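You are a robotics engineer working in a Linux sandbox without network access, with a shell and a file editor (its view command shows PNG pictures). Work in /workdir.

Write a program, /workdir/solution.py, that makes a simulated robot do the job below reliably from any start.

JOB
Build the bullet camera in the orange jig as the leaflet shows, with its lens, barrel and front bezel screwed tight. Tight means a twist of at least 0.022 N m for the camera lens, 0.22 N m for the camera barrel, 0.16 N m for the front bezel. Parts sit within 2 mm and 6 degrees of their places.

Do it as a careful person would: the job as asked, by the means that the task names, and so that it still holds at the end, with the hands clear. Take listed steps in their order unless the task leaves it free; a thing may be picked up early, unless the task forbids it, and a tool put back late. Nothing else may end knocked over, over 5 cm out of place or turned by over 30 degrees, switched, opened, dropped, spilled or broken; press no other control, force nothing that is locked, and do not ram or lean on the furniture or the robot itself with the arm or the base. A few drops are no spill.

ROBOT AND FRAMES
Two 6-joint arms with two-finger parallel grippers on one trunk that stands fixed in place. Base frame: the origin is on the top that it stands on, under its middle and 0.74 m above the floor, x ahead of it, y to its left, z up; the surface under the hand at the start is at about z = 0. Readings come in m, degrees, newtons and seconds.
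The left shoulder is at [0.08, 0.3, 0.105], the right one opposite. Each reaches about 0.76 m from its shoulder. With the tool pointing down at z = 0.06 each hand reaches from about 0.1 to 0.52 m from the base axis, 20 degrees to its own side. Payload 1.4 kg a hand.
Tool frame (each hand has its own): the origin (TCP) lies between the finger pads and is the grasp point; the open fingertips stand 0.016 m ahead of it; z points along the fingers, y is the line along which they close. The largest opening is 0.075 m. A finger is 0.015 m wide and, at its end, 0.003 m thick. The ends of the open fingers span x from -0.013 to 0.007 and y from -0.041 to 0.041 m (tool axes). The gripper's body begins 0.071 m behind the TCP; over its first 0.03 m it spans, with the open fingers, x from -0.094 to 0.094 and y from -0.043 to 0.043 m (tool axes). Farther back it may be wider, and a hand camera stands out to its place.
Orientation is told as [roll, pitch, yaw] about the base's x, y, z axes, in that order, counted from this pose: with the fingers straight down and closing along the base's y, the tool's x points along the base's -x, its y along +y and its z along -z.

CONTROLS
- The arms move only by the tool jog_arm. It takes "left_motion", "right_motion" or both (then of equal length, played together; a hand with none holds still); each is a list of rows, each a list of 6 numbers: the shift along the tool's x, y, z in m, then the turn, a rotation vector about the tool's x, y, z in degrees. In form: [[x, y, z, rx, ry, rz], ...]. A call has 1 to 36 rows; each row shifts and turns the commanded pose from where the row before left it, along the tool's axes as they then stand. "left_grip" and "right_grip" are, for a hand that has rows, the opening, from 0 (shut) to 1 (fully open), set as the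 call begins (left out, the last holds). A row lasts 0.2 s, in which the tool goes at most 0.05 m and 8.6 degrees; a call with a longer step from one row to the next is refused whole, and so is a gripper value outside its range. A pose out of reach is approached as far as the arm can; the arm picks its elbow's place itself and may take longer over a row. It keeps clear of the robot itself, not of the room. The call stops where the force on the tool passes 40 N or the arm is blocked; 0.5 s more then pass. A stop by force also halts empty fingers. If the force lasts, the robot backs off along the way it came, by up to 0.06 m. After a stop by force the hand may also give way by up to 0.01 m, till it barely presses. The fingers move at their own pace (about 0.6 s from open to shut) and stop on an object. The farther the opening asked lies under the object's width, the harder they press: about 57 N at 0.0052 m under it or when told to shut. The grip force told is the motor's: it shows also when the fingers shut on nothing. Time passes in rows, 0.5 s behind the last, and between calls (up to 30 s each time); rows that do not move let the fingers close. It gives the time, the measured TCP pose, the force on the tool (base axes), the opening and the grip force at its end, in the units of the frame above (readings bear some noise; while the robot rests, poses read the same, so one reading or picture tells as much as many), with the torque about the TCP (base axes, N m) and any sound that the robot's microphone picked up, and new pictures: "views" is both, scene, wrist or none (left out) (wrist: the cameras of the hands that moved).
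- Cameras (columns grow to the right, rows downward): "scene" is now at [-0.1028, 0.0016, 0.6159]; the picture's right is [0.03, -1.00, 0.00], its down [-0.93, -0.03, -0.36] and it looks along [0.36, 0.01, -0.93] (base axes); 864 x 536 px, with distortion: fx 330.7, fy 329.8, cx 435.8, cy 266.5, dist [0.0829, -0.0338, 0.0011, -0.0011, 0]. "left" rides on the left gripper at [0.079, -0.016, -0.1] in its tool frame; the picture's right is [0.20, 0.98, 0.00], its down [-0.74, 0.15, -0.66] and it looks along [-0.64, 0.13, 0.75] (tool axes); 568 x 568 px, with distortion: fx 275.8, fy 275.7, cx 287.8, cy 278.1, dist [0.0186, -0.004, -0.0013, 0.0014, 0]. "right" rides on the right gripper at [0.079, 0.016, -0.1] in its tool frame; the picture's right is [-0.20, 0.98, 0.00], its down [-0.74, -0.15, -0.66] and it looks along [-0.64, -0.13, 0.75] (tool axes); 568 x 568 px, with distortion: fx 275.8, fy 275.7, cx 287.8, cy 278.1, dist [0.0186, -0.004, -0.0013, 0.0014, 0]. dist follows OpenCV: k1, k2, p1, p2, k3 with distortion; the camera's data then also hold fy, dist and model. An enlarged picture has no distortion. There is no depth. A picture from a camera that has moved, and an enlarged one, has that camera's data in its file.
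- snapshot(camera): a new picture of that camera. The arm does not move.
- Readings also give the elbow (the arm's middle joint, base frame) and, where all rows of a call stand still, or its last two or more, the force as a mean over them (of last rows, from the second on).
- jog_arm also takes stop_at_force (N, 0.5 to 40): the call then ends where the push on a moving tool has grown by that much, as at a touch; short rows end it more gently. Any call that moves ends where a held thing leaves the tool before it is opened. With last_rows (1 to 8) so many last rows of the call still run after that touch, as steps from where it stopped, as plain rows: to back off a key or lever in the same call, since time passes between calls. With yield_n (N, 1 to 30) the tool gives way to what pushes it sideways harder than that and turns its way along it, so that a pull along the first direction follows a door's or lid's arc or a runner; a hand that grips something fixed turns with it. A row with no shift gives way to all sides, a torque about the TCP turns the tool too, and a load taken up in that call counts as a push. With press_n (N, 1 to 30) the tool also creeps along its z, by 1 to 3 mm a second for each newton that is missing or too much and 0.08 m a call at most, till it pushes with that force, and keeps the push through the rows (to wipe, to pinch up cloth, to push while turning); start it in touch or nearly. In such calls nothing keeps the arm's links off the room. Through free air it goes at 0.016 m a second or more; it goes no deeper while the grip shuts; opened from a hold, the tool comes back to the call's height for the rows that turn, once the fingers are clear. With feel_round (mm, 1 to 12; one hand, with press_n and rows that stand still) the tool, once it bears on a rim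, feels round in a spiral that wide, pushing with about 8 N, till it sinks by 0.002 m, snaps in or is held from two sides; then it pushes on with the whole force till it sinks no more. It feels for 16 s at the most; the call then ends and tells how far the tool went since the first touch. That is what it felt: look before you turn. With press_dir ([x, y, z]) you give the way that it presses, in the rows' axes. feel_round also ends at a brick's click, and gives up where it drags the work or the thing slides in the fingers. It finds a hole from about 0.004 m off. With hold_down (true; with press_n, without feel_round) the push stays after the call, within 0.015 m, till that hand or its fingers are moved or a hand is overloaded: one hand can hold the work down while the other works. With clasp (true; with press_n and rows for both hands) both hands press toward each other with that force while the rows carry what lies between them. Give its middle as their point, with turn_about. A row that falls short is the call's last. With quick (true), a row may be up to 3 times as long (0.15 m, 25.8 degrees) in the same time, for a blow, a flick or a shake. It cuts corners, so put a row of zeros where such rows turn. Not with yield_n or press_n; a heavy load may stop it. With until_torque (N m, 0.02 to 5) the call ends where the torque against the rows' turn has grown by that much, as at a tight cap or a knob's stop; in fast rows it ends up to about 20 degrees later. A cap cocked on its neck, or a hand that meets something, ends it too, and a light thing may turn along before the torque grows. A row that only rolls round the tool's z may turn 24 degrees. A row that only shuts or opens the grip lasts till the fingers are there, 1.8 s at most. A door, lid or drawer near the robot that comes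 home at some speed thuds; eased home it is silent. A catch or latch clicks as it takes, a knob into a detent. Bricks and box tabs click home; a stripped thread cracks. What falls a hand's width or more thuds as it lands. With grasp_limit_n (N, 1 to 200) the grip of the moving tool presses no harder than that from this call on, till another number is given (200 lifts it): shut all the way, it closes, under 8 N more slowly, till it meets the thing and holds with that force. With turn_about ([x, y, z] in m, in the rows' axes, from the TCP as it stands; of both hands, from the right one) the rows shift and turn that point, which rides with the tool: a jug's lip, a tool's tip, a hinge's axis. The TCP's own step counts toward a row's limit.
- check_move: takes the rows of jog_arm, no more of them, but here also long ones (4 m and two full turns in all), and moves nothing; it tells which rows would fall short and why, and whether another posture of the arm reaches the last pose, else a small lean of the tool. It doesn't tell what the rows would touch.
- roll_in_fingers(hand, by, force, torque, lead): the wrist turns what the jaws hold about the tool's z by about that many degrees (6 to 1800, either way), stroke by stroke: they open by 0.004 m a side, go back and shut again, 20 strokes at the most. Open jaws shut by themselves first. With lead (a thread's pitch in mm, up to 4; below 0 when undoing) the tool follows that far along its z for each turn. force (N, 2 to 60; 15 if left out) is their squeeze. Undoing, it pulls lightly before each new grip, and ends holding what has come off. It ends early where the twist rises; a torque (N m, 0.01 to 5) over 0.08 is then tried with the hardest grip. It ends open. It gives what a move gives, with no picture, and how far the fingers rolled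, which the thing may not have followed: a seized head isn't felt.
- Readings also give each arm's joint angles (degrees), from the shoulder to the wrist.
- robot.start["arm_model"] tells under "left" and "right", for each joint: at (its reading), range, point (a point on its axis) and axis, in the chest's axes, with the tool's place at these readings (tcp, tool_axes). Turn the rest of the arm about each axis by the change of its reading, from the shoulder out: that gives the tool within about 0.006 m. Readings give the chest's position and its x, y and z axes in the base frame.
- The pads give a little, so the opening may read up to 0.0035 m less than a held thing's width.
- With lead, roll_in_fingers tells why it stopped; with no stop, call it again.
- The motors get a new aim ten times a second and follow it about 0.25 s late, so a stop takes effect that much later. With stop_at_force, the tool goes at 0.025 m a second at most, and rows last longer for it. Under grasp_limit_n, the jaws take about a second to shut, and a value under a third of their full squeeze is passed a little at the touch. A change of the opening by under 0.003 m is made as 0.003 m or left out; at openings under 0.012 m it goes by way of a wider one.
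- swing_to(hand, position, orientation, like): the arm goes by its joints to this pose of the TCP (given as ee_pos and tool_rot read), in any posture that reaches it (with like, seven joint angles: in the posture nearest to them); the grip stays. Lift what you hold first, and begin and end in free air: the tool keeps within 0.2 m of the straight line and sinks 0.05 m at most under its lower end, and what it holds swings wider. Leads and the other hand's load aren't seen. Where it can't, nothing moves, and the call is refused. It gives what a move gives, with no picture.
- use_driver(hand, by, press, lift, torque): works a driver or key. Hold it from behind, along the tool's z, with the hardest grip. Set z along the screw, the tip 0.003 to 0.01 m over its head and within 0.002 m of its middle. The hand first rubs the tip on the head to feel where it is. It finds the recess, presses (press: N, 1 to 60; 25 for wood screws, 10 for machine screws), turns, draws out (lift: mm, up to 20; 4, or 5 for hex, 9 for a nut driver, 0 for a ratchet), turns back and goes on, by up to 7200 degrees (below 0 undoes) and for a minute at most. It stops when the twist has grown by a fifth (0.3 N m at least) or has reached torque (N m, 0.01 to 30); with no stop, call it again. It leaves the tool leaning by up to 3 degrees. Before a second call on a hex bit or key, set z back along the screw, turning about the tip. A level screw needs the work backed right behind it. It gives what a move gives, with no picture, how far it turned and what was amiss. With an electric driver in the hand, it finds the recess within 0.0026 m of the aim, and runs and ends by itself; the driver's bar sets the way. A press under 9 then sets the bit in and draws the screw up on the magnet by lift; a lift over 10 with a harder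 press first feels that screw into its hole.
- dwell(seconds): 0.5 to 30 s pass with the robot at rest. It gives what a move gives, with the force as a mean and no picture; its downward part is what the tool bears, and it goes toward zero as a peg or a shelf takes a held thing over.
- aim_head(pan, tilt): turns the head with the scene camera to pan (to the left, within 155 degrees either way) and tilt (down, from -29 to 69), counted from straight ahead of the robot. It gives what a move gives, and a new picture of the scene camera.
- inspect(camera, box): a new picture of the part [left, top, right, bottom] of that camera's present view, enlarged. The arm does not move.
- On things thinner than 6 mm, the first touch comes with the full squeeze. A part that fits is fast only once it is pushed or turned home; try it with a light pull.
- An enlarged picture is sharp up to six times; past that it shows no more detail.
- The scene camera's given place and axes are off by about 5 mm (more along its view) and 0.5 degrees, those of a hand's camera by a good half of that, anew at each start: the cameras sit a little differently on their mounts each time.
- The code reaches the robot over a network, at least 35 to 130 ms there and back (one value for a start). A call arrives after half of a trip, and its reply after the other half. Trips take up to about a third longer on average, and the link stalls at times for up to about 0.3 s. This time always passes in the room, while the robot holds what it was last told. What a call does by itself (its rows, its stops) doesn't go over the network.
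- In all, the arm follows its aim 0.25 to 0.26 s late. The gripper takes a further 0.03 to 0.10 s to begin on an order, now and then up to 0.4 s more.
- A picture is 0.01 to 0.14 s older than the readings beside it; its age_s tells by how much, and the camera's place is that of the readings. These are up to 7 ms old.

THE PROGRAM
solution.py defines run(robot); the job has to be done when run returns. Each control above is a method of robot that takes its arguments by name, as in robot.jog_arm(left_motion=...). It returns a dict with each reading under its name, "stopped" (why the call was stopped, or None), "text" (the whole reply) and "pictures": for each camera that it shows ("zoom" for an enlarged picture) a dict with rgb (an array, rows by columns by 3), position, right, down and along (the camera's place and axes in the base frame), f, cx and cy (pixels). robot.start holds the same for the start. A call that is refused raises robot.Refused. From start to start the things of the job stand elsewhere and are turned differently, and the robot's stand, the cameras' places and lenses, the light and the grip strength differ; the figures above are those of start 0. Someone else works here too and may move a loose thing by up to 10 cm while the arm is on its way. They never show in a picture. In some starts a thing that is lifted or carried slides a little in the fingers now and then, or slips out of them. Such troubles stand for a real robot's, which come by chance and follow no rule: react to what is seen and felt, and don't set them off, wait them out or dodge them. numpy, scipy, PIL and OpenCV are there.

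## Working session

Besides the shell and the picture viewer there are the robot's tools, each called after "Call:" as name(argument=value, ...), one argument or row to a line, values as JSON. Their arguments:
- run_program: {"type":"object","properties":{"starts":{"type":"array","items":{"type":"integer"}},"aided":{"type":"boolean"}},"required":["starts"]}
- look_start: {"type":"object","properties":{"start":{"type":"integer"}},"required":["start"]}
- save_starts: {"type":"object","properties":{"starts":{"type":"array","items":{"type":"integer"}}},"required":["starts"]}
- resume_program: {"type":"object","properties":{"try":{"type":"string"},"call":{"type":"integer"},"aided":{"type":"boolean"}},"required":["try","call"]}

Start 0 reads:
t: 0.0
left_ee_pos: [0.3984, 0.2979, 0.1302]
left_tool_rot: [-0.2, -0.1, 0.2]
left_ft_force: [0.0, -0.6, 0.1]
left_wrist_torque: [-0.02, 0.01, -0.01]
left_width: 0.075
left_grip_force: 0.0
left_joint angles: [0.2, 24.9, 0.0, 73.0, 82.1, 89.8, 0.4]
left_elbow: [0.1909, 0.2989, 0.345]
right_ee_pos: [0.3998, -0.2984, 0.1305]
right_tool_rot: [0.1, -0.4, -0.2]
right_ft_force: [-0.8, -1.0, -0.5]
right_wrist_torque: [-0.03, 0.01, 0.0]
right_width: 0.075
right_grip_force: 0.0
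right_joint angles: [0.2, 25.0, 0.0, 72.7, 81.9, 89.9, 0.4]
right_elbow: [0.1908, -0.2998, 0.3443]
chest position: [0.0, -0.0001, 0.1049]
chest axes: [[1.0, 0.0, 0.0], [0.0, 1.0, 0.0], [0.0, 0.0, 1.0]]
head pan, tilt: [1.5, 68.8]
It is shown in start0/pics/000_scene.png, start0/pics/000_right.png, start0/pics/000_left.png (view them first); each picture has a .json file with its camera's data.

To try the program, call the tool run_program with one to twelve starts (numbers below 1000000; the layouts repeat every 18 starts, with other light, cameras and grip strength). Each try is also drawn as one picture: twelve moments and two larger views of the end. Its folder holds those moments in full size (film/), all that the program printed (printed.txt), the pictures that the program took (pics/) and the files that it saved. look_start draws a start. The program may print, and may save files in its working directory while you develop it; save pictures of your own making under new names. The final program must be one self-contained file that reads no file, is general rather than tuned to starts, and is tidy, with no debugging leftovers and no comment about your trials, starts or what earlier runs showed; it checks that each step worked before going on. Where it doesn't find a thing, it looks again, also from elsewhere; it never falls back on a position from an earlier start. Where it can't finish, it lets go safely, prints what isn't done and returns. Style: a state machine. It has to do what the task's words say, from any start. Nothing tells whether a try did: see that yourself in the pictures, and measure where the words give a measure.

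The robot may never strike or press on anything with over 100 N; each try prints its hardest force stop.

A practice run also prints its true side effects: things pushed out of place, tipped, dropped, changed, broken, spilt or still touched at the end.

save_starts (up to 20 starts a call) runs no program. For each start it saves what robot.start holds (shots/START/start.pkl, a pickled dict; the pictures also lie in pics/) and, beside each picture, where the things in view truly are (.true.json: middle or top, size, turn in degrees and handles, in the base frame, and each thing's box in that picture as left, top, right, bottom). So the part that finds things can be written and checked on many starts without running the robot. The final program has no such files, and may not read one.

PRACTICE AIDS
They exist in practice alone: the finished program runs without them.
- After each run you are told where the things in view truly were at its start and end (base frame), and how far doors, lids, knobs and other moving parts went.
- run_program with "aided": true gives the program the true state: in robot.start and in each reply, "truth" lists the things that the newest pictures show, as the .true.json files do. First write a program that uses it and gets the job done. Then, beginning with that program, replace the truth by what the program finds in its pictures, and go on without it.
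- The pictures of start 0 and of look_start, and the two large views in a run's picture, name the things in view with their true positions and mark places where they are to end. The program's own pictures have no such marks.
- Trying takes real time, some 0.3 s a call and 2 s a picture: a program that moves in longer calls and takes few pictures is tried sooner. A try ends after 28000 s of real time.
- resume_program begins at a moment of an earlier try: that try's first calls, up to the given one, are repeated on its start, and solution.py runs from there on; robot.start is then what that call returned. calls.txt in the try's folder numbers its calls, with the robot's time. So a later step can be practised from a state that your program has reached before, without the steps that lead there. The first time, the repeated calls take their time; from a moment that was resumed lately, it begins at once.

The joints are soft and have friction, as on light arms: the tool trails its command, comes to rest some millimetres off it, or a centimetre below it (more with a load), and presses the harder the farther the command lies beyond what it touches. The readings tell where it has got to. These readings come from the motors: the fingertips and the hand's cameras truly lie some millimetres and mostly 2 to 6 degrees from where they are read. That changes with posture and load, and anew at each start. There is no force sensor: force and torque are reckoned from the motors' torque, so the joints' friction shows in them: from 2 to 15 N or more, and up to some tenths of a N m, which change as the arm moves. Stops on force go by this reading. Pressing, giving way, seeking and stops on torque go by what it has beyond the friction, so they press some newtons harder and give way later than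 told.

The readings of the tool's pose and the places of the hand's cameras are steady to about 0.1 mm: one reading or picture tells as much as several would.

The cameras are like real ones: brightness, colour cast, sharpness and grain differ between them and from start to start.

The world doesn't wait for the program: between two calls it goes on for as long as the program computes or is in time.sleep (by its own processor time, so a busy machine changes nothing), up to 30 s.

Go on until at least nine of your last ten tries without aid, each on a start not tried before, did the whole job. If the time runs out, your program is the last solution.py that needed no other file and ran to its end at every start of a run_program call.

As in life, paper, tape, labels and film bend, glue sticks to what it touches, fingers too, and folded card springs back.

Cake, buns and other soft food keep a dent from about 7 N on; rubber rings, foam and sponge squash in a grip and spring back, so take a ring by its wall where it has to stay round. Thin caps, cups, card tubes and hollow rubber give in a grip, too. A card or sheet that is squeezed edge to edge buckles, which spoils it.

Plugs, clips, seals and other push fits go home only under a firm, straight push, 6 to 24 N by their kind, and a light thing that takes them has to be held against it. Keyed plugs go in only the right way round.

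```bash
cd /workdir; ls -laR . | head -50; cat start0/pics/*.json; nproc; free -g; python3 -c "import cv2, numpy, scipy; print(cv2.__version__, numpy.__version__, scipy.__version__)"; python3 --version; pip list 2>/dev/null
```

```text
.:
total 16
drwxr-xr-x  4 agent agent 4096 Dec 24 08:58 .
drwxr-xr-x 22 root  root  4096 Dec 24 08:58 ..
drwxr-xr-x  2 agent agent 4096 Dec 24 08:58 pics
drwxr-xr-x  3 agent agent 4096 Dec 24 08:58 start0

./pics:
total 8
drwxr-xr-x 2 agent agent 4096 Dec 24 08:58 .
drwxr-xr-x 4 agent agent 4096 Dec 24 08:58 ..

./start0:
total 12
drwxr-xr-x 3 agent agent 4096 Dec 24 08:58 .
drwxr-xr-x 4 agent agent 4096 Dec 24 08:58 ..
drwxr-xr-x 2 agent agent 4096 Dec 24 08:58 pics

./start0/pics:
total 1368
drwxr-xr-x 2 agent agent   4096 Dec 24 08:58 .
drwxr-xr-x 3 agent agent   4096 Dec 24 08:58 ..
-rw-r--r-- 1 agent agent    276 Jan  1  1970 000_left.json
-rw-r--r-- 1 agent agent 378629 Jan  1  1970 000_left.png
-rw-r--r-- 1 agent agent    278 Jan  1  1970 000_right.json
-rw-r--r-- 1 agent agent 396958 Jan  1  1970 000_right.png
-rw-r--r-- 1 agent agent    276 Jan  1  1970 000_scene.json
-rw-r--r-- 1 agent agent 601438 Jan  1  1970 000_scene.png
{"position": [0.3199, 0.2818, 0.2291], "right": [-0.2059, 0.9785, -0.0041], "down": [0.7355, 0.1575, 0.659], "along": [0.6455, 0.1327, -0.7521], "f": 275.8, "cx": 287.8, "cy": 278.1, "fy": 275.7, "dist": [0.0186, -0.004, -0.0013, 0.0014, 0], "model": "radial", "age_s": 0.051}{"position": [0.3205, -0.2817, 0.2298], "right": [0.2062, 0.9785, 0.0032], "down": [0.7327, -0.1565, 0.6624], "along": [0.6487, -0.1343, -0.7491], "f": 275.8, "cx": 287.8, "cy": 278.1, "fy": 275.7, "dist": [0.0186, -0.004, -0.0013, 0.0014, 0], "model": "radial", "age_s": 0.024}{"position": [-0.1028, 0.0016, 0.6159], "right": [0.027, -0.9996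, 0.0], "down": [-0.9317, -0.0251, -0.3624], "along": [0.3622, 0.0098, -0.932], "f": 330.7, "cx": 435.8, "cy": 266.5, "fy": 329.8, "dist": [0.0829, -0.0338, 0.0011, -0.0011, 0], "model": "radial", "age_s": 0.047}2
               total        used        free      shared  buff/cache   available
Mem:               3           0           3           0           0           3
Swap:              0           0           0
4.12.0 2.3.5 1.16.1
Python 3.13.15
```

View /workdir/start0/pics/000_scene.png

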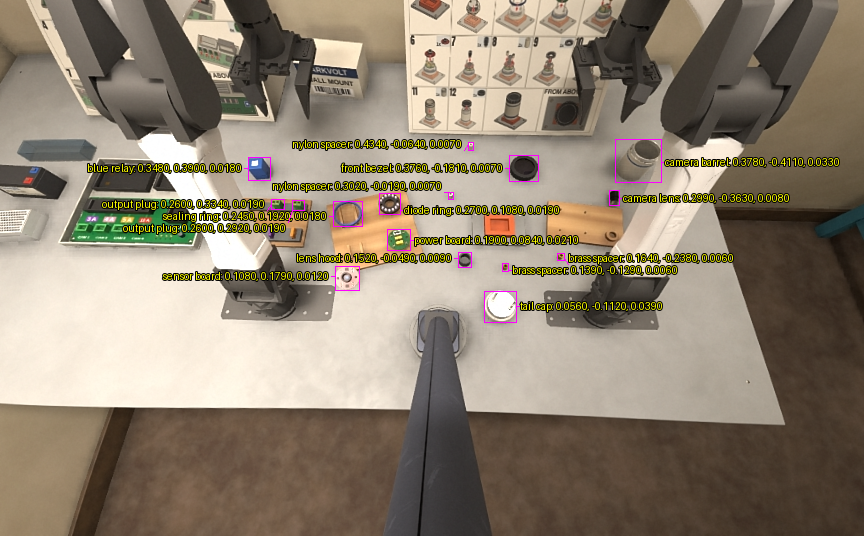

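View /workdir/start0/pics/000_right.png

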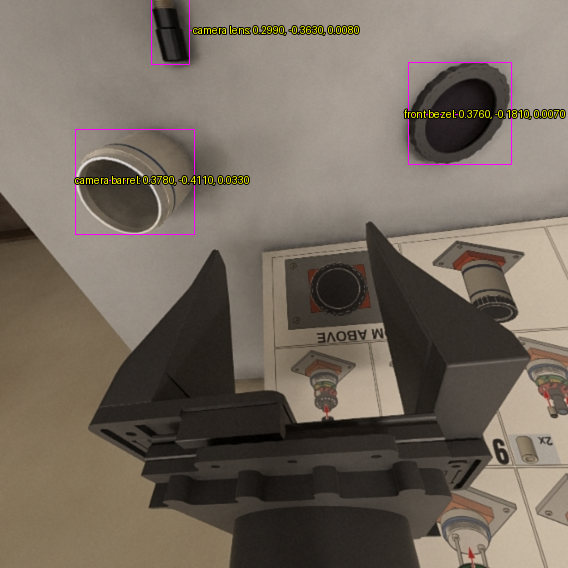

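View /workdir/start0/pics/000_left.png

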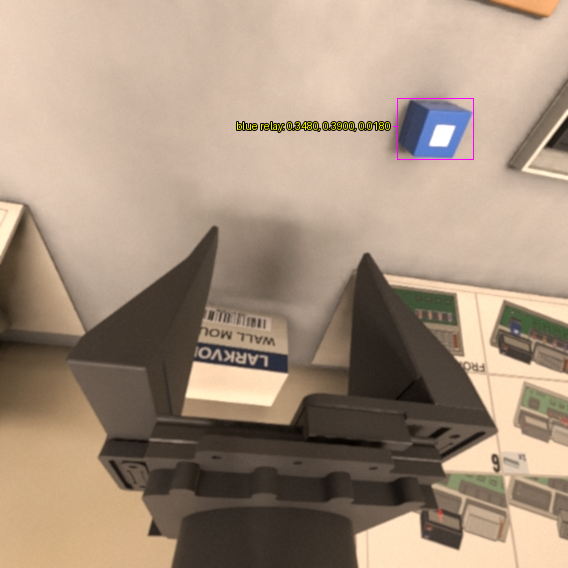

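Call:
save_starts(
  starts=[0,1,2,3,4,5,6,7,8,9,10,11,12,13,14,15,16,17],
)

```text
shots/0: start.pkl, pics/000_scene.true.json, pics/000_right.true.json, pics/000_left.true.json
shots/1: start.pkl, pics/000_scene.true.json, pics/000_right.true.json, pics/000_left.true.json
shots/2: start.pkl, pics/000_scene.true.json, pics/000_right.true.json, pics/000_left.true.json
shots/3: start.pkl, pics/000_scene.true.json, pics/000_right.true.json, pics/000_left.true.json
shots/4: start.pkl, pics/000_scene.true.json, pics/000_right.true.json, pics/000_left.true.json
shots/5: start.pkl, pics/000_scene.true.json, pics/000_right.true.json, pics/000_left.true.json
shots/6: start.pkl, pics/000_scene.true.json, pics/000_right.true.json, pics/000_left.true.json
shots/7: start.pkl, pics/000_scene.true.json, pics/000_right.true.json, pics/000_left.true.json
shots/8: start.pkl, pics/000_scene.true.json, pics/000_right.true.json, pics/000_left.true.json
shots/9: start.pkl, pics/000_scene.true.json, pics/000_right.true.json, pics/000_left.true.json
shots/10: start.pkl, pics/000_scene.true.json, pics/000_right.true.json, pics/000_left.true.json
shots/11: start.pkl, pics/000_scene.true.json, pics/000_right.true.json, pics/000_left.true.json
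shots/12: start.pkl, pics/000_scene.true.json, pics/000_right.true.json, pics/000_left.true.json
shots/13: start.pkl, pics/000_scene.true.json, pics/000_right.true.json, pics/000_left.true.json
shots/14: start.pkl, pics/000_scene.true.json, pics/000_right.true.json, pics/000_left.true.json
shots/15: start.pkl, pics/000_scene.true.json, pics/000_right.true.json, pics/000_left.true.json
shots/16: start.pkl, pics/000_scene.true.json, pics/000_right.true.json, pics/000_left.true.json
shots/17: start.pkl, pics/000_scene.true.json, pics/000_right.true.json, pics/000_left.true.json
```

```bash
cd /workdir; cat > solution.py <<'EOF'
import numpy as np, pickle
from PIL import Image
def run(robot):
    s=robot.start
    print({k:v for k,v in s.items() if k not in('pictures',)})
    print([a for a in dir(robot) if not a.startswith('__')])
    r=robot.aim_head(pan=-10,tilt=45)
    print(r['text'])
    for box in ([300,100,560,330],[340,130,460,230],[440,130,560,230],[340,210,460,310],[440,210,560,310]):
        r=robot.inspect(camera='scene',box=box)
        print(r['text'], {k:(v if k!='rgb' else v.shape) for k,v in r['pictures']['zoom'].items()})
EOF
```

```text
(no output)
```

Call:
run_program(
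  starts=[0],
  aided=true,
)

```text
start 0: the program ran to its end; ended at 2 s after 6 calls; force stops 0; side effects: none; picture: runs/002_start0/film.png
truly, at the start (base frame, m): tail cap middle [0.056, -0.112, 0.039], turned -115.0 degrees; sealing ring middle [0.245, 0.192, 0.018], turned -73.0 degrees; power board middle [0.19, 0.084, 0.021], turned -73.0 degrees; sensor board middle [0.108, 0.179, 0.012], turned -83.0 degrees; diode ring middle [0.27, 0.108, 0.019], turned -73.0 degrees; lens hood middle [0.152, -0.049, 0.009], turned 90.0 degrees; brass spacer middle [0.139, -0.129, 0.006], turned 50.0 degrees; nylon spacer middle [0.434, -0.064, 0.007], turned 65.0 degrees; brass spacer middle [0.164, -0.238, 0.006], turned 5.0 degrees; nylon spacer middle [0.302, -0.019, 0.007], turned 174.0 degrees; camera lens middle [0.299, -0.363, 0.008], turned -97.0 degrees; camera barrel middle [0.378, -0.411, 0.033], turned 67.0 degrees; front bezel middle [0.376, -0.181, 0.007], turned 25.0 degrees; blue relay middle [0.348, 0.39, 0.018], turned -82.0 degrees; output plug middle [0.26, 0.292, 0.019], turned -90.0 degrees; output plug middle [0.26, 0.334, 0.019], turned -90.0 degrees
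truly, at the end (base frame, m): tail cap middle [0.056, -0.112, 0.039], turned -115.0 degrees; sealing ring middle [0.245, 0.192, 0.018], turned -73.0 degrees; power board middle [0.19, 0.084, 0.021], turned -73.0 degrees; sensor board middle [0.108, 0.179, 0.012], turned -83.0 degrees; diode ring middle [0.27, 0.108, 0.019], turned -73.0 degrees; lens hood middle [0.152, -0.049, 0.009], turned 90.0 degrees; brass spacer middle [0.139, -0.129, 0.006], turned 50.0 degrees; nylon spacer middle [0.434, -0.064, 0.007], turned 65.0 degrees; brass spacer middle [0.164, -0.238, 0.006], turned 5.0 degrees; nylon spacer middle [0.302, -0.019, 0.007], turned 174.0 degrees; camera lens middle [0.299, -0.363, 0.008], turned -97.0 degrees; camera barrel middle [0.378, -0.411, 0.033], turned 67.0 degrees; front bezel middle [0.376, -0.181, 0.007], turned 25.0 degrees; blue relay middle [0.348, 0.39, 0.018], turned -82.0 degrees; output plug middle [0.26, 0.292, 0.019], turned -90.0 degrees; output plug middle [0.26, 0.334, 0.019], turned -90.0 degrees
, [-1.0, -0.0031, -0.0063], [0.0063, 0.0019, -1.0]], 'slides': [False, False, False, False, False, False, False], 'tcp': [0.3997, -0.2983, 0.0255], 'tool_axes': [[-1.0, 0.004, -0.0063], [0.004, 1.0, 0.0019], [0.0063, 0.0019, -1.0]]}}}
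['Refused', '_answer', '_n', 'start']
t: 1.4
left_ee_pos: [0.3984, 0.2979, 0.1303]
left_tool_rot: [-0.2, -0.1, 0.2]
left_ft_force: [0.8, -0.9, 0.0]
left_wrist_torque: [-0.01, 0.0, 0.02]
left_width: 0.075
left_grip_force: 0.0
left_joint angles: [0.2, 24.8, 0.0, 73.0, 82.1, 89.8, 0.4]
left_elbow: [0.1909, 0.2989, 0.345]
right_ee_pos: [0.3999, -0.2984, 0.1305]
right_tool_rot: [0.1, -0.4, -0.2]
right_ft_force: [-1.2, -0.4, -0.5]
right_wrist_torque: [0.01, 0.0, -0.01]
right_width: 0.075
right_grip_force: 0.1
right_joint angles: [0.2, 24.9, 0.0, 72.7, 81.9, 89.9, 0.4]
right_elbow: [0.1908, -0.2998, 0.3443]
chest position: [0.0, -0.0001, 0.1049]
chest axes: [[1.0, 0.0, 0.0], [0.0, 1.0, 0.0], [0.0, 0.0, 1.0]]
head pan, tilt: [-9.9, 45.0]
2.36 times; it has an f, cx and cy of its own {'position': array([-0.0774, -0.0144,  0.6455]), 'right': array([-0.1726, -0.985 ,  0.    ]), 'down': array([-0.6968,  0.1221, -0.7068]), 'along': array([ 0.6962, -0.122 , -0.7074]), 'f': 781.0, 'cx': 444.7, 'cy': 387.7, 'age_s': 0.023, 'rgb': (538, 864, 3)}
5.43 times; it has an f, cx and cy of its own {'position': array([-0.0774, -0.0144,  0.6455]), 'right': array([-0.1726, -0.985 ,  0.    ]), 'down': array([-0.6968,  0.1221, -0.7068]), 'along': array([ 0.6962, -0.122 , -0.7074]), 'f': 1797.1, 'cx': 624.3, 'cy': 735.1, 'age_s': 0.05, 'rgb': (538, 864, 3)}
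5.43 times; it has an f, cx and cy of its own {'position': array([-0.0774, -0.0144,  0.6455]), 'right': array([-0.1726, -0.985 ,  0.    ]), 'down': array([-0.6967,  0.1221, -0.7069]), 'along': array([ 0.6962, -0.122 , -0.7074]), 'f': 1795.7, 'cx': 86.8, 'cy': 734.5, 'age_s': 0.043, 'rgb': (538, 864, 3)}
5.37 times; it has an f, cx and cy of its own {'position': array([-0.0774, -0.0144,  0.6455]), 'right': array([-0.1726, -0.985 ,  0.    ]), 'down': array([-0.6967,  0.1221, -0.7069]), 'along': array([ 0.6962, -0.122 , -0.7074]), 'f': 1777.0, 'cx': 622.4, 'cy': 303.7, 'age_s': 0.047, 'rgb': (538, 864, 3)}
5.37 times; it has an f, cx and cy of its own {'position': array([-0.0774, -0.0144,  0.6455]), 'right': array([-0.1726, -0.985 ,  0.    ]), 'down': array([-0.6967,  0.1221, -0.7069]), 'along': array([ 0.6962, -0.122 , -0.7074]), 'f': 1777.0, 'cx': 90.1, 'cy': 303.7, 'age_s': 0.05, 'rgb': (538, 864, 3)}
```

```bash
cd /workdir; ls -R runs | head -50; cat runs/002_start0/printed.txt | head -c 5000; echo; cat runs/002_start0/calls.txt; cat shots/0/pics/000_scene.true.json
```

```text
runs:
002_start0

runs/002_start0:
calls.txt
film
film.png
pics
printed.txt
solution.py

runs/002_start0/film:
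00_0s.png
01_0s.png
02_0s.png
03_1s.png
04_1s.png
05_1s.png
06_1s.png
07_1s.png
08_1s.png
09_2s.png
10_2s.png
11_2s.png

runs/002_start0/pics:
000_left.json
000_left.png
000_right.json
000_right.png
000_scene.json
000_scene.png
001_scene.json
001_scene.png
002_zoom.json
002_zoom.png
003_zoom.json
003_zoom.png
004_zoom.json
004_zoom.png
005_zoom.json
005_zoom.png
006_zoom.json
006_zoom.png
{'stopped': None, 'text': 't: 0.0\nleft_ee_pos: [0.3984, 0.2979, 0.1302]\nleft_tool_rot: [-0.2, -0.1, 0.2]\nleft_ft_force: [0.0, -0.6, 0.1]\nleft_wrist_torque: [-0.02, 0.01, -0.01]\nleft_width: 0.075\nleft_grip_force: 0.0\nleft_joint angles: [0.2, 24.9, 0.0, 73.0, 82.1, 89.8, 0.4]\nleft_elbow: [0.1909, 0.2989, 0.345]\nright_ee_pos: [0.3998, -0.2984, 0.1305]\nright_tool_rot: [0.1, -0.4, -0.2]\nright_ft_force: [-0.8, -1.0, -0.5]\nright_wrist_torque: [-0.03, 0.01, 0.0]\nright_width: 0.075\nright_grip_force: 0.0\nright_joint angles: [0.2, 25.0, 0.0, 72.7, 81.9, 89.9, 0.4]\nright_elbow: [0.1908, -0.2998, 0.3443]\nchest position: [0.0, -0.0001, 0.1049]\nchest axes: [[1.0, 0.0, 0.0], [0.0, 1.0, 0.0], [0.0, 0.0, 1.0]]\nhead pan, tilt: [1.5, 68.8]', 't': 0.0, 'left_ee_pos': [0.3984, 0.2979, 0.1302], 'left_tool_rot': [-0.2, -0.1, 0.2], 'left_ft_force': [0.0, -0.6, 0.1], 'left_wrist_torque': [-0.02, 0.01, -0.01], 'left_width': 0.075, 'left_grip_force': 0.0, 'left_joint angles': [0.2, 24.9, 0.0, 73.0, 82.1, 89.8, 0.4], 'left_elbow': [0.1909, 0.2989, 0.345], 'right_ee_pos': [0.3998, -0.2984, 0.1305], 'right_tool_rot': [0.1, -0.4, -0.2], 'right_ft_force': [-0.8, -1.0, -0.5], 'right_wrist_torque': [-0.03, 0.01, 0.0], 'right_width': 0.075, 'right_grip_force': 0.0, 'right_joint angles': [0.2, 25.0, 0.0, 72.7, 81.9, 89.9, 0.4], 'right_elbow': [0.1908, -0.2998, 0.3443], 'chest position': [0.0, -0.0001, 0.1049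], 'chest axes': [[1.0, 0.0, 0.0], [0.0, 1.0, 0.0], [0.0, 0.0, 1.0]], 'head pan, tilt': [1.5, 68.8], 'truth': [{'name': 'tail cap', 'centre': [0.056, -0.112, 0.039], 'size': [0.058, 0.058, 0.077], 'yaw': -115.0, 'tilt': 0, 'foot_top_z': [0.0, 0.077]}, {'name': 'sealing ring', 'centre': [0.245, 0.192, 0.018], 'size': [0.058, 0.058, 0.004], 'yaw': -73.0, 'tilt': 0, 'foot_top_z': [0.016, 0.02]}, {'name': 'power board', 'centre': [0.19, 0.084, 0.021], 'size': [0.046, 0.046, 0.011], 'yaw': -73.0, 'tilt': 0, 'foot_top_z': [0.016, 0.027]}, {'name': 'sensor board', 'centre': [0.108, 0.179, 0.012], 'size': [0.046, 0.046, 0.014], 'yaw': -83.0, 'tilt': 13, 'foot_top_z': [-0.001, 0.025]}, {'name': 'diode ring', 'centre': [0.27, 0.108, 0.019], 'size': [0.046, 0.046, 0.006], 'yaw': -73.0, 'tilt': 0, 'foot_top_z': [0.016, 0.022]}, {'name': 'lens hood', 'centre': [0.152, -0.049, 0.009], 'size': [0.025, 0.025, 0.017], 'yaw': 90.0, 'tilt': 0, 'foot_top_z': [0.0, 0.017]}, {'name': 'brass spacer', 'centre': [0.139, -0.129, 0.006], 'size': [0.01, 0.01, 0.012], 'yaw': 50.0, 'tilt': 0, 'foot_top_z': [0.0, 0.012]}, {'name': 'nylon spacer', 'centre': [0.434, -0.064, 0.007], 'size': [0.01, 0.01, 0.014], 'yaw': 65.0, 'tilt': 0, 'foot_top_z': [0.0, 0.014]}, {'name': 'brass spacer', 'centre': [0.164, -0.238, 0.006], 'size': [0.01, 0.01, 0.012], 'yaw': 5.0, 'tilt': 0, 'foot_top_z': [0.0, 0.012]}, {'name': 'nylon spacer', 'centre': [0.302, -0.019, 0.007], 'size': [0.01, 0.01, 0.014], 'yaw': 174.0, 'tilt': 0, 'foot_top_z': [0.0, 0.014]}, {'name': 'camera lens', 'centre': [0.299, -0.363, 0.008], 'size': [0.017, 0.017, 0.03], 'yaw': -97.0, 'tilt': 90, 'foot_top_z': [-0.004, 0.02]}, {'name': 'camera barrel', 'centre': [0.378, -0.411, 0.033], 'size': [0.058, 0.058, 0.065], 'yaw': 67.0, 'tilt': 0, 'foot_top_z':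 [0.0, 0.065]}, {'name': 'front bezel', 'centre': [0.376, -0.181, 0.007], 'size': [0.06, 0.06, 0.014], 'yaw': 25.0, 'tilt': 0, 'foot_top_z': [0.0, 0.014]}, {'name': 'blue relay', 'centre': [0.348, 0.39, 0.018], 'size': [0.028, 0.028, 0.036], 'yaw': -82.0, 'tilt': 0, 'foot_top_z': [0.0, 0.036]}, {'name': 'output plug', 'centre': [0.26, 0.292, 0.019], 'size': [0.016, 0.012, 0.023], 'yaw': -90.0, 'tilt': 0, 'foot_top_z': [0.007, 0.03]}, {'name': 'output plug', 'centre': [0.26, 0.334, 0.019], 'size': [0.016, 0.012, 0.023], 'yaw': -90.0, 'tilt': 0, 'foot_top_z': [0.007, 0.03]}], 'arm_model': {'left': {'at': [0.22, 24.85, 0.0, 72.95, 82.06, 89.82, 0.38], 'range': [[-148.0, 173.0], [-88.0, 118.0], [0.0, 0.0], [2.0, 175.0], [-88.0, 88.0], [2.0, 178.0], [-118.0, 118.0]], 'point': [[0.06, 0.3, -0.0409], [0.08, 0.2999, 0.0], [0.08, 0.2999, 0.0], [0.191, 0.2995, 0.2396], [0.4418, 0.2985, 0.2657], [0.4815, 0.2984, 0.1918], [0.4421, 0.2985, 0.1564]], 'axis': [[0.0, 0.0, -1.0], [0.0038, 1.0, 0.0], [0.0, 0.0, 0.0], [0.0038, 1.0, 0.0], [0.0038, 1.0, 0.0], [1.0, -0.0038, 0.0023], [-0.0023, 0.0031, 1.0]], 'slides': [False, False, False, False, False, False, False], 'tcp': [0.3984, 0.2979, 0.0253], 'tool_axes': [[-1.0, -0.0028, -0.0023], [-0.0028, 1.0, -0.0031], [0.0023, -0.0031, -1.0]]}, 'right': {'at': [0.18, 24.95, 0.0, 72.74, 81.94, 89.89, 0.41], 'range': [[-148.0, 173.0], [-88.0, 118.0], [0.0, 0.0], [2.0, 175.0], [-88.0, 88.0], [2.0, 178.0], [-118.0, 118.0]], 'point': [[0.06, -0.3, -0.0409], [0.08, -0.2999, 0.0], [0.08, -0.2999, 0.0], [0.1914, -0.2996, 0.2394], [0.4422, -0.2988, 0.266], [0.4822, -0.2987, 0.1923], [0.4429, -0.2987, 0.1568]], 'axis': [[0.0, 0.0, 1.0], [-0.0031, 1.0, 0.0], [0.0, 0.0, 0.0], [-0.0031, 1.0, 0.0], [-0.0031, 1.0, 0.0], [-1.0, -0.0031, -0.006
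1 1.4 s aim_head
2 1.4 s inspect
3 1.5 s inspect
4 1.5 s inspect
5 1.6 s inspect
6 1.7 s inspect
{"time_s": 0.0, "things": [{"name": "tail cap", "centre": [0.056, -0.112, 0.039], "size": [0.058, 0.058, 0.077], "yaw": -115.0, "tilt": 0, "foot_top_z": [0.0, 0.077], "box": [484, 291, 516, 322]}, {"name": "sealing ring", "centre": [0.245, 0.192, 0.018], "size": [0.058, 0.058, 0.004], "yaw": -73.0, "tilt": 0, "foot_top_z": [0.016, 0.02], "box": [333, 201, 362, 226]}, {"name": "power board", "centre": [0.19, 0.084, 0.021], "size": [0.046, 0.046, 0.011], "yaw": -73.0, "tilt": 0, "foot_top_z": [0.016, 0.027], "box": [387, 229, 410, 250]}, {"name": "sensor board", "centre": [0.108, 0.179, 0.012], "size": [0.046, 0.046, 0.014], "yaw": -83.0, "tilt": 13, "foot_top_z": [-0.001, 0.025], "box": [335, 266, 359, 290]}, {"name": "diode ring", "centre": [0.27, 0.108, 0.019], "size": [0.046, 0.046, 0.006], "yaw": -73.0, "tilt": 0, "foot_top_z": [0.016, 0.022], "box": [379, 193, 400, 214]}, {"name": "lens hood", "centre": [0.152, -0.049, 0.009], "size": [0.025, 0.025, 0.017], "yaw": 90.0, "tilt": 0, "foot_top_z": [0.0, 0.017], "box": [458, 252, 471, 267]}, {"name": "brass spacer", "centre": [0.139, -0.129, 0.006], "size": [0.01, 0.01, 0.012], "yaw": 50.0, "tilt": 0, "foot_top_z": [0.0, 0.012], "box": [502, 263, 508, 271]}, {"name": "nylon spacer", "centre": [0.434, -0.064, 0.007], "size": [0.01, 0.01, 0.014], "yaw": 65.0, "tilt": 0, "foot_top_z": [0.0, 0.014], "box": [468, 142, 473, 150]}, {"name": "brass spacer", "centre": [0.164, -0.238, 0.006], "size": [0.01, 0.01, 0.012], "yaw": 5.0, "tilt": 0, "foot_top_z": [0.0, 0.012], "box": [557, 253, 564, 260]}, {"name": "nylon spacer", "centre": [0.302, -0.019, 0.007], "size": [0.01, 0.01, 0.014], "yaw": 174.0, "tilt": 0, "foot_top_z": [0.0, 0.014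], "box": [448, 192, 453, 199]}, {"name": "camera lens", "centre": [0.299, -0.363, 0.008], "size": [0.017, 0.017, 0.03], "yaw": -97.0, "tilt": 90, "foot_top_z": [-0.004, 0.02], "box": [609, 190, 619, 205]}, {"name": "camera barrel", "centre": [0.378, -0.411, 0.033], "size": [0.058, 0.058, 0.065], "yaw": 67.0, "tilt": 0, "foot_top_z": [0.0, 0.065], "box": [615, 139, 661, 182]}, {"name": "front bezel", "centre": [0.376, -0.181, 0.007], "size": [0.06, 0.06, 0.014], "yaw": 25.0, "tilt": 0, "foot_top_z": [0.0, 0.014], "box": [509, 155, 538, 181]}, {"name": "blue relay", "centre": [0.348, 0.39, 0.018], "size": [0.028, 0.028, 0.036], "yaw": -82.0, "tilt": 0, "foot_top_z": [0.0, 0.036], "box": [248, 157, 270, 180]}, {"name": "output plug", "centre": [0.26, 0.292, 0.019], "size": [0.016, 0.012, 0.023], "yaw": -90.0, "tilt": 0, "foot_top_z": [0.007, 0.03], "box": [292, 200, 304, 210]}, {"name": "output plug", "centre": [0.26, 0.334, 0.019], "size": [0.016, 0.012, 0.023], "yaw": -90.0, "tilt": 0, "foot_top_z": [0.007, 0.03], "box": [271, 199, 284, 209]}]}
```

View /workdir/runs/002_start0/pics/001_scene.png

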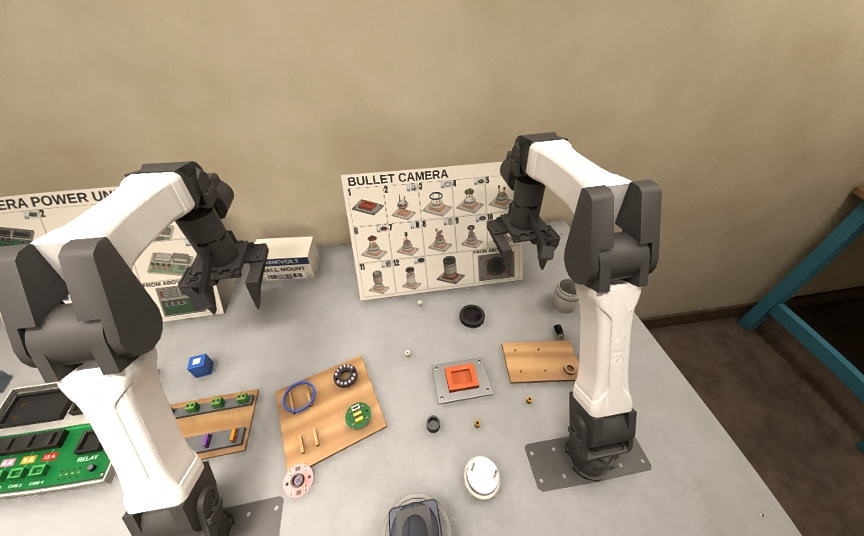

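View /workdir/runs/002_start0/pics/002_zoom.png

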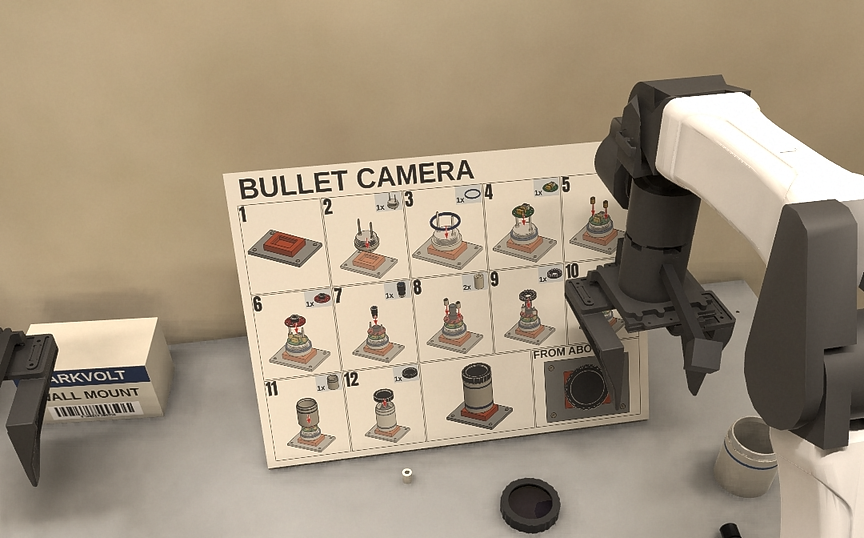

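```bash
cd /workdir; cat > t.py <<'EOF'
import json,pickle,numpy as np,cv2
names=['tail cap','sealing ring','power board','sensor board','diode ring','lens hood','brass spacer','nylon spacer','camera lens','camera barrel','front bezel']
allnames=set()
for s in range(18):
    T={}
    th=[]
    for c in ('scene','left','right'):
        for t in json.load(open(f'shots/{s}/pics/000_{c}.true.json'))['things']:
            k=(t['name'],tuple(t['centre']))
            T[k]=t; allnames.add(t['name'])
    print(s,'; '.join(f"{t['name'][:3]+t['name'].split()[1][:3]} {t['centre'][0]*1000:.0f},{t['centre'][1]*1000:.0f},{t['centre'][2]*1000:.0f}"+(f" T{t['tilt']}" if t['tilt'] else '') for n in names for t in T.values() if t['name']==n))
print(allnames)
ims=[pickle.load(open(f'shots/{s}/start.pkl','rb'))['pictures']['scene']['rgb'][40:380,100:780] for s in range(18)]
for k in range(3):
    g=np.vstack([np.hstack(ims[k*6+i*2:k*6+i*2+2]) for i in range(3)])
    cv2.imwrite(f'/tmp/g{k}.png',g[...,::-1])
EOF
python3 t.py
```

```text
0 taicap 56,-112,39; searin 245,192,18; powboa 190,84,21; senboa 108,179,12 T13; diorin 270,108,19; lenhoo 152,-49,9; braspa 139,-129,6; braspa 164,-238,6; nylspa 434,-64,7; nylspa 302,-19,7; camlen 299,-363,8 T90; cambar 378,-411,33; frobez 376,-181,7
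1 taicap 453,-10,39; searin 263,358,18; powboa 207,250,21; senboa 455,346,7; diorin 287,273,19; lenhoo 118,-94,9; braspa 271,-8,6; braspa 357,-141,6; nylspa 339,170,7; nylspa 486,-110,7; camlen 254,-160,24; cambar 386,-230,33; frobez 401,147,7
2 taicap 417,-119,39; searin 314,253,18; powboa 210,190,21; senboa 296,49,25; diorin 291,168,19; lenhoo 215,-324,9; braspa 459,1,6; braspa 134,-118,6; nylspa 455,-265,7; nylspa 482,56,7; camlen 123,-184,15; cambar 381,-234,33; frobez 385,-2,7
3 taicap 425,-207,39; searin 293,200,18; powboa 197,125,21; senboa 494,30,14 T18; diorin 280,113,19; lenhoo 139,-177,9; braspa 448,-427,6; braspa 485,-111,6; nylspa 374,-469,7; nylspa 261,-151,7; camlen 240,-300,24; cambar 383,-334,33; frobez 443,36,7
4 taicap 278,-142,39; searin 383,222,18; powboa 341,108,21; senboa 337,-25,10 T8; diorin 418,141,19; lenhoo 486,-350,9; braspa 443,-117,6; nylspa 158,-147,7; nylspa 168,1,7; camlen 228,-298,23; cambar 426,-267,33; frobez 375,-145,7
5 taicap 452,269,39; searin 353,365,18; powboa 263,283,21; senboa 315,38,17 T29; diorin 347,277,19; lenhoo 299,-56,9; braspa 195,11,6; braspa 182,111,6; nylspa 221,-211,7; nylspa 397,-13,7; camlen 151,-154,24; cambar 402,-138,33; frobez 429,80,7
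6 taicap 471,-34,39; searin 427,312,18; powboa 315,265,21; senboa 296,-3,7; diorin 392,232,19; lenhoo 154,-175,9; braspa 205,-11,6; braspa 349,-54,6; nylspa 194,-128,7; nylspa 420,-90,7; camlen 299,-125,23; cambar 388,-199,33; frobez 371,24,7
7 taicap 114,-35,39; searin 340,288,18; powboa 245,212,21; senboa 141,239,7; diorin 328,201,19; lenhoo 184,123,9; braspa 102,-178,6; braspa 157,-99,6; nylspa 284,-298,7; nylspa 226,28,17; camlen 165,-211,8 T90; cambar 334,-229,33; frobez 391,48,7
8 taicap 155,-50,39; searin 295,184,18; powboa 251,70,21; senboa 303,-46,10 T8; diorin 328,103,19; lenhoo 397,-175,9; braspa 465,-363,6; braspa 446,-115,6; nylspa 138,-217,7; nylspa 170,-123,7; camlen 292,-368,23; cambar 298,-447,33; frobez 408,-42,7
9 taicap 418,-55,39; searin 366,364,18; powboa 271,287,21; senboa 383,163,7; diorin 355,277,19; lenhoo 404,-222,9; braspa 182,-181,6; braspa 215,15,6; nylspa 354,89,7; nylspa 353,-322,7; camlen 364,-128,15; cambar 510,-156,33; frobez 418,78,7
10 taicap 389,-106,39; searin 296,307,18; powboa 204,228,21; senboa 375,39,7; diorin 287,219,19; lenhoo 207,80,9; braspa 111,-101,6; braspa 140,84,6; nylspa 214,18,7; nylspa 457,-108,7; camlen 241,-179,24; cambar 407,-207,33; frobez 413,163,7
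11 taicap 469,-63,39; searin 391,357,18; powboa 294,285,21; senboa 176,66,7; diorin 377,271,19; lenhoo 341,34,9; braspa 418,-125,6; braspa 488,97,6; nylspa 111,-113,7; nylspa 352,171,7; camlen 222,-131,24; cambar 386,-226,33; frobez 354,-39,7
12 taicap 371,-224,39; searin 398,278,18; powboa 290,221,21; senboa 427,73,21; diorin 369,194,19; lenhoo 402,-12,9; braspa 452,-202,6; braspa 105,32,6; nylspa 479,87,7; nylspa 370,-50,7; camlen 243,-187,24; cambar 433,-109,33; frobez 412,90,7
13 taicap 172,71,39; searin 410,233,18; powboa 324,147,21; senboa 393,59,7; diorin 408,145,19; lenhoo 342,-10,9; braspa 550,-307,6; braspa 366,-142,6; nylspa 400,-167,7; nylspa 338,65,7; camlen 187,-189,11 T103; cambar 415,-309,33; frobez 318,-211,7
14 taicap 444,141,39; searin 278,172,18; powboa 214,68,21; senboa 308,228,13 T16; diorin 297,86,19; lenhoo 194,-83,9; braspa 510,-244,6; braspa 131,-116,6; nylspa 317,-101,13; nylspa 252,-27,13; camlen 378,-342,15; cambar 469,-317,33; frobez 403,-202,7
15 taicap 462,-149,39; searin 356,188,18; powboa 253,124,21; senboa 299,12,7; diorin 335,103,19; lenhoo 323,-114,13 T27; braspa 292,-358,6; braspa 181,-238,14; nylspa 359,-279,7; nylspa 191,-132,7; camlen 373,-223,15; cambar 458,-318,33; frobez 431,-27,7
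16 taicap 161,76,39; searin 445,334,18; powboa 366,241,21; senboa 323,153,10 T8; diorin 450,246,19; lenhoo 190,-162,9; braspa 194,18,6; braspa 76,80,6; nylspa 325,-252,7; nylspa 356,-240,7; camlen 329,-126,23; cambar 422,-220,33; frobez 421,131,7
17 taicap 313,-380,39; searin 374,245,18; powboa 275,174,21; senboa 220,-39,10 T9; diorin 358,158,19; lenhoo 151,-43,9; braspa 449,-227,6; braspa 309,-62,12; nylspa 285,-185,15; nylspa 44,-146,7; camlen 294,-227,24; cambar 419,-290,33; frobez 411,-22,7
{'camera lens', 'purple fuse', 'sensor board', 'diode ring', 'white stock carton', 'lens hood', 'orange fuse', 'tail cap', 'power board', 'peg board', 'output plug', 'ribbed parts board', 'blue relay', 'nylon spacer', 'brass spacer', 'leaflet', 'camera barrel', 'front bezel', 'sealing ring'}
```

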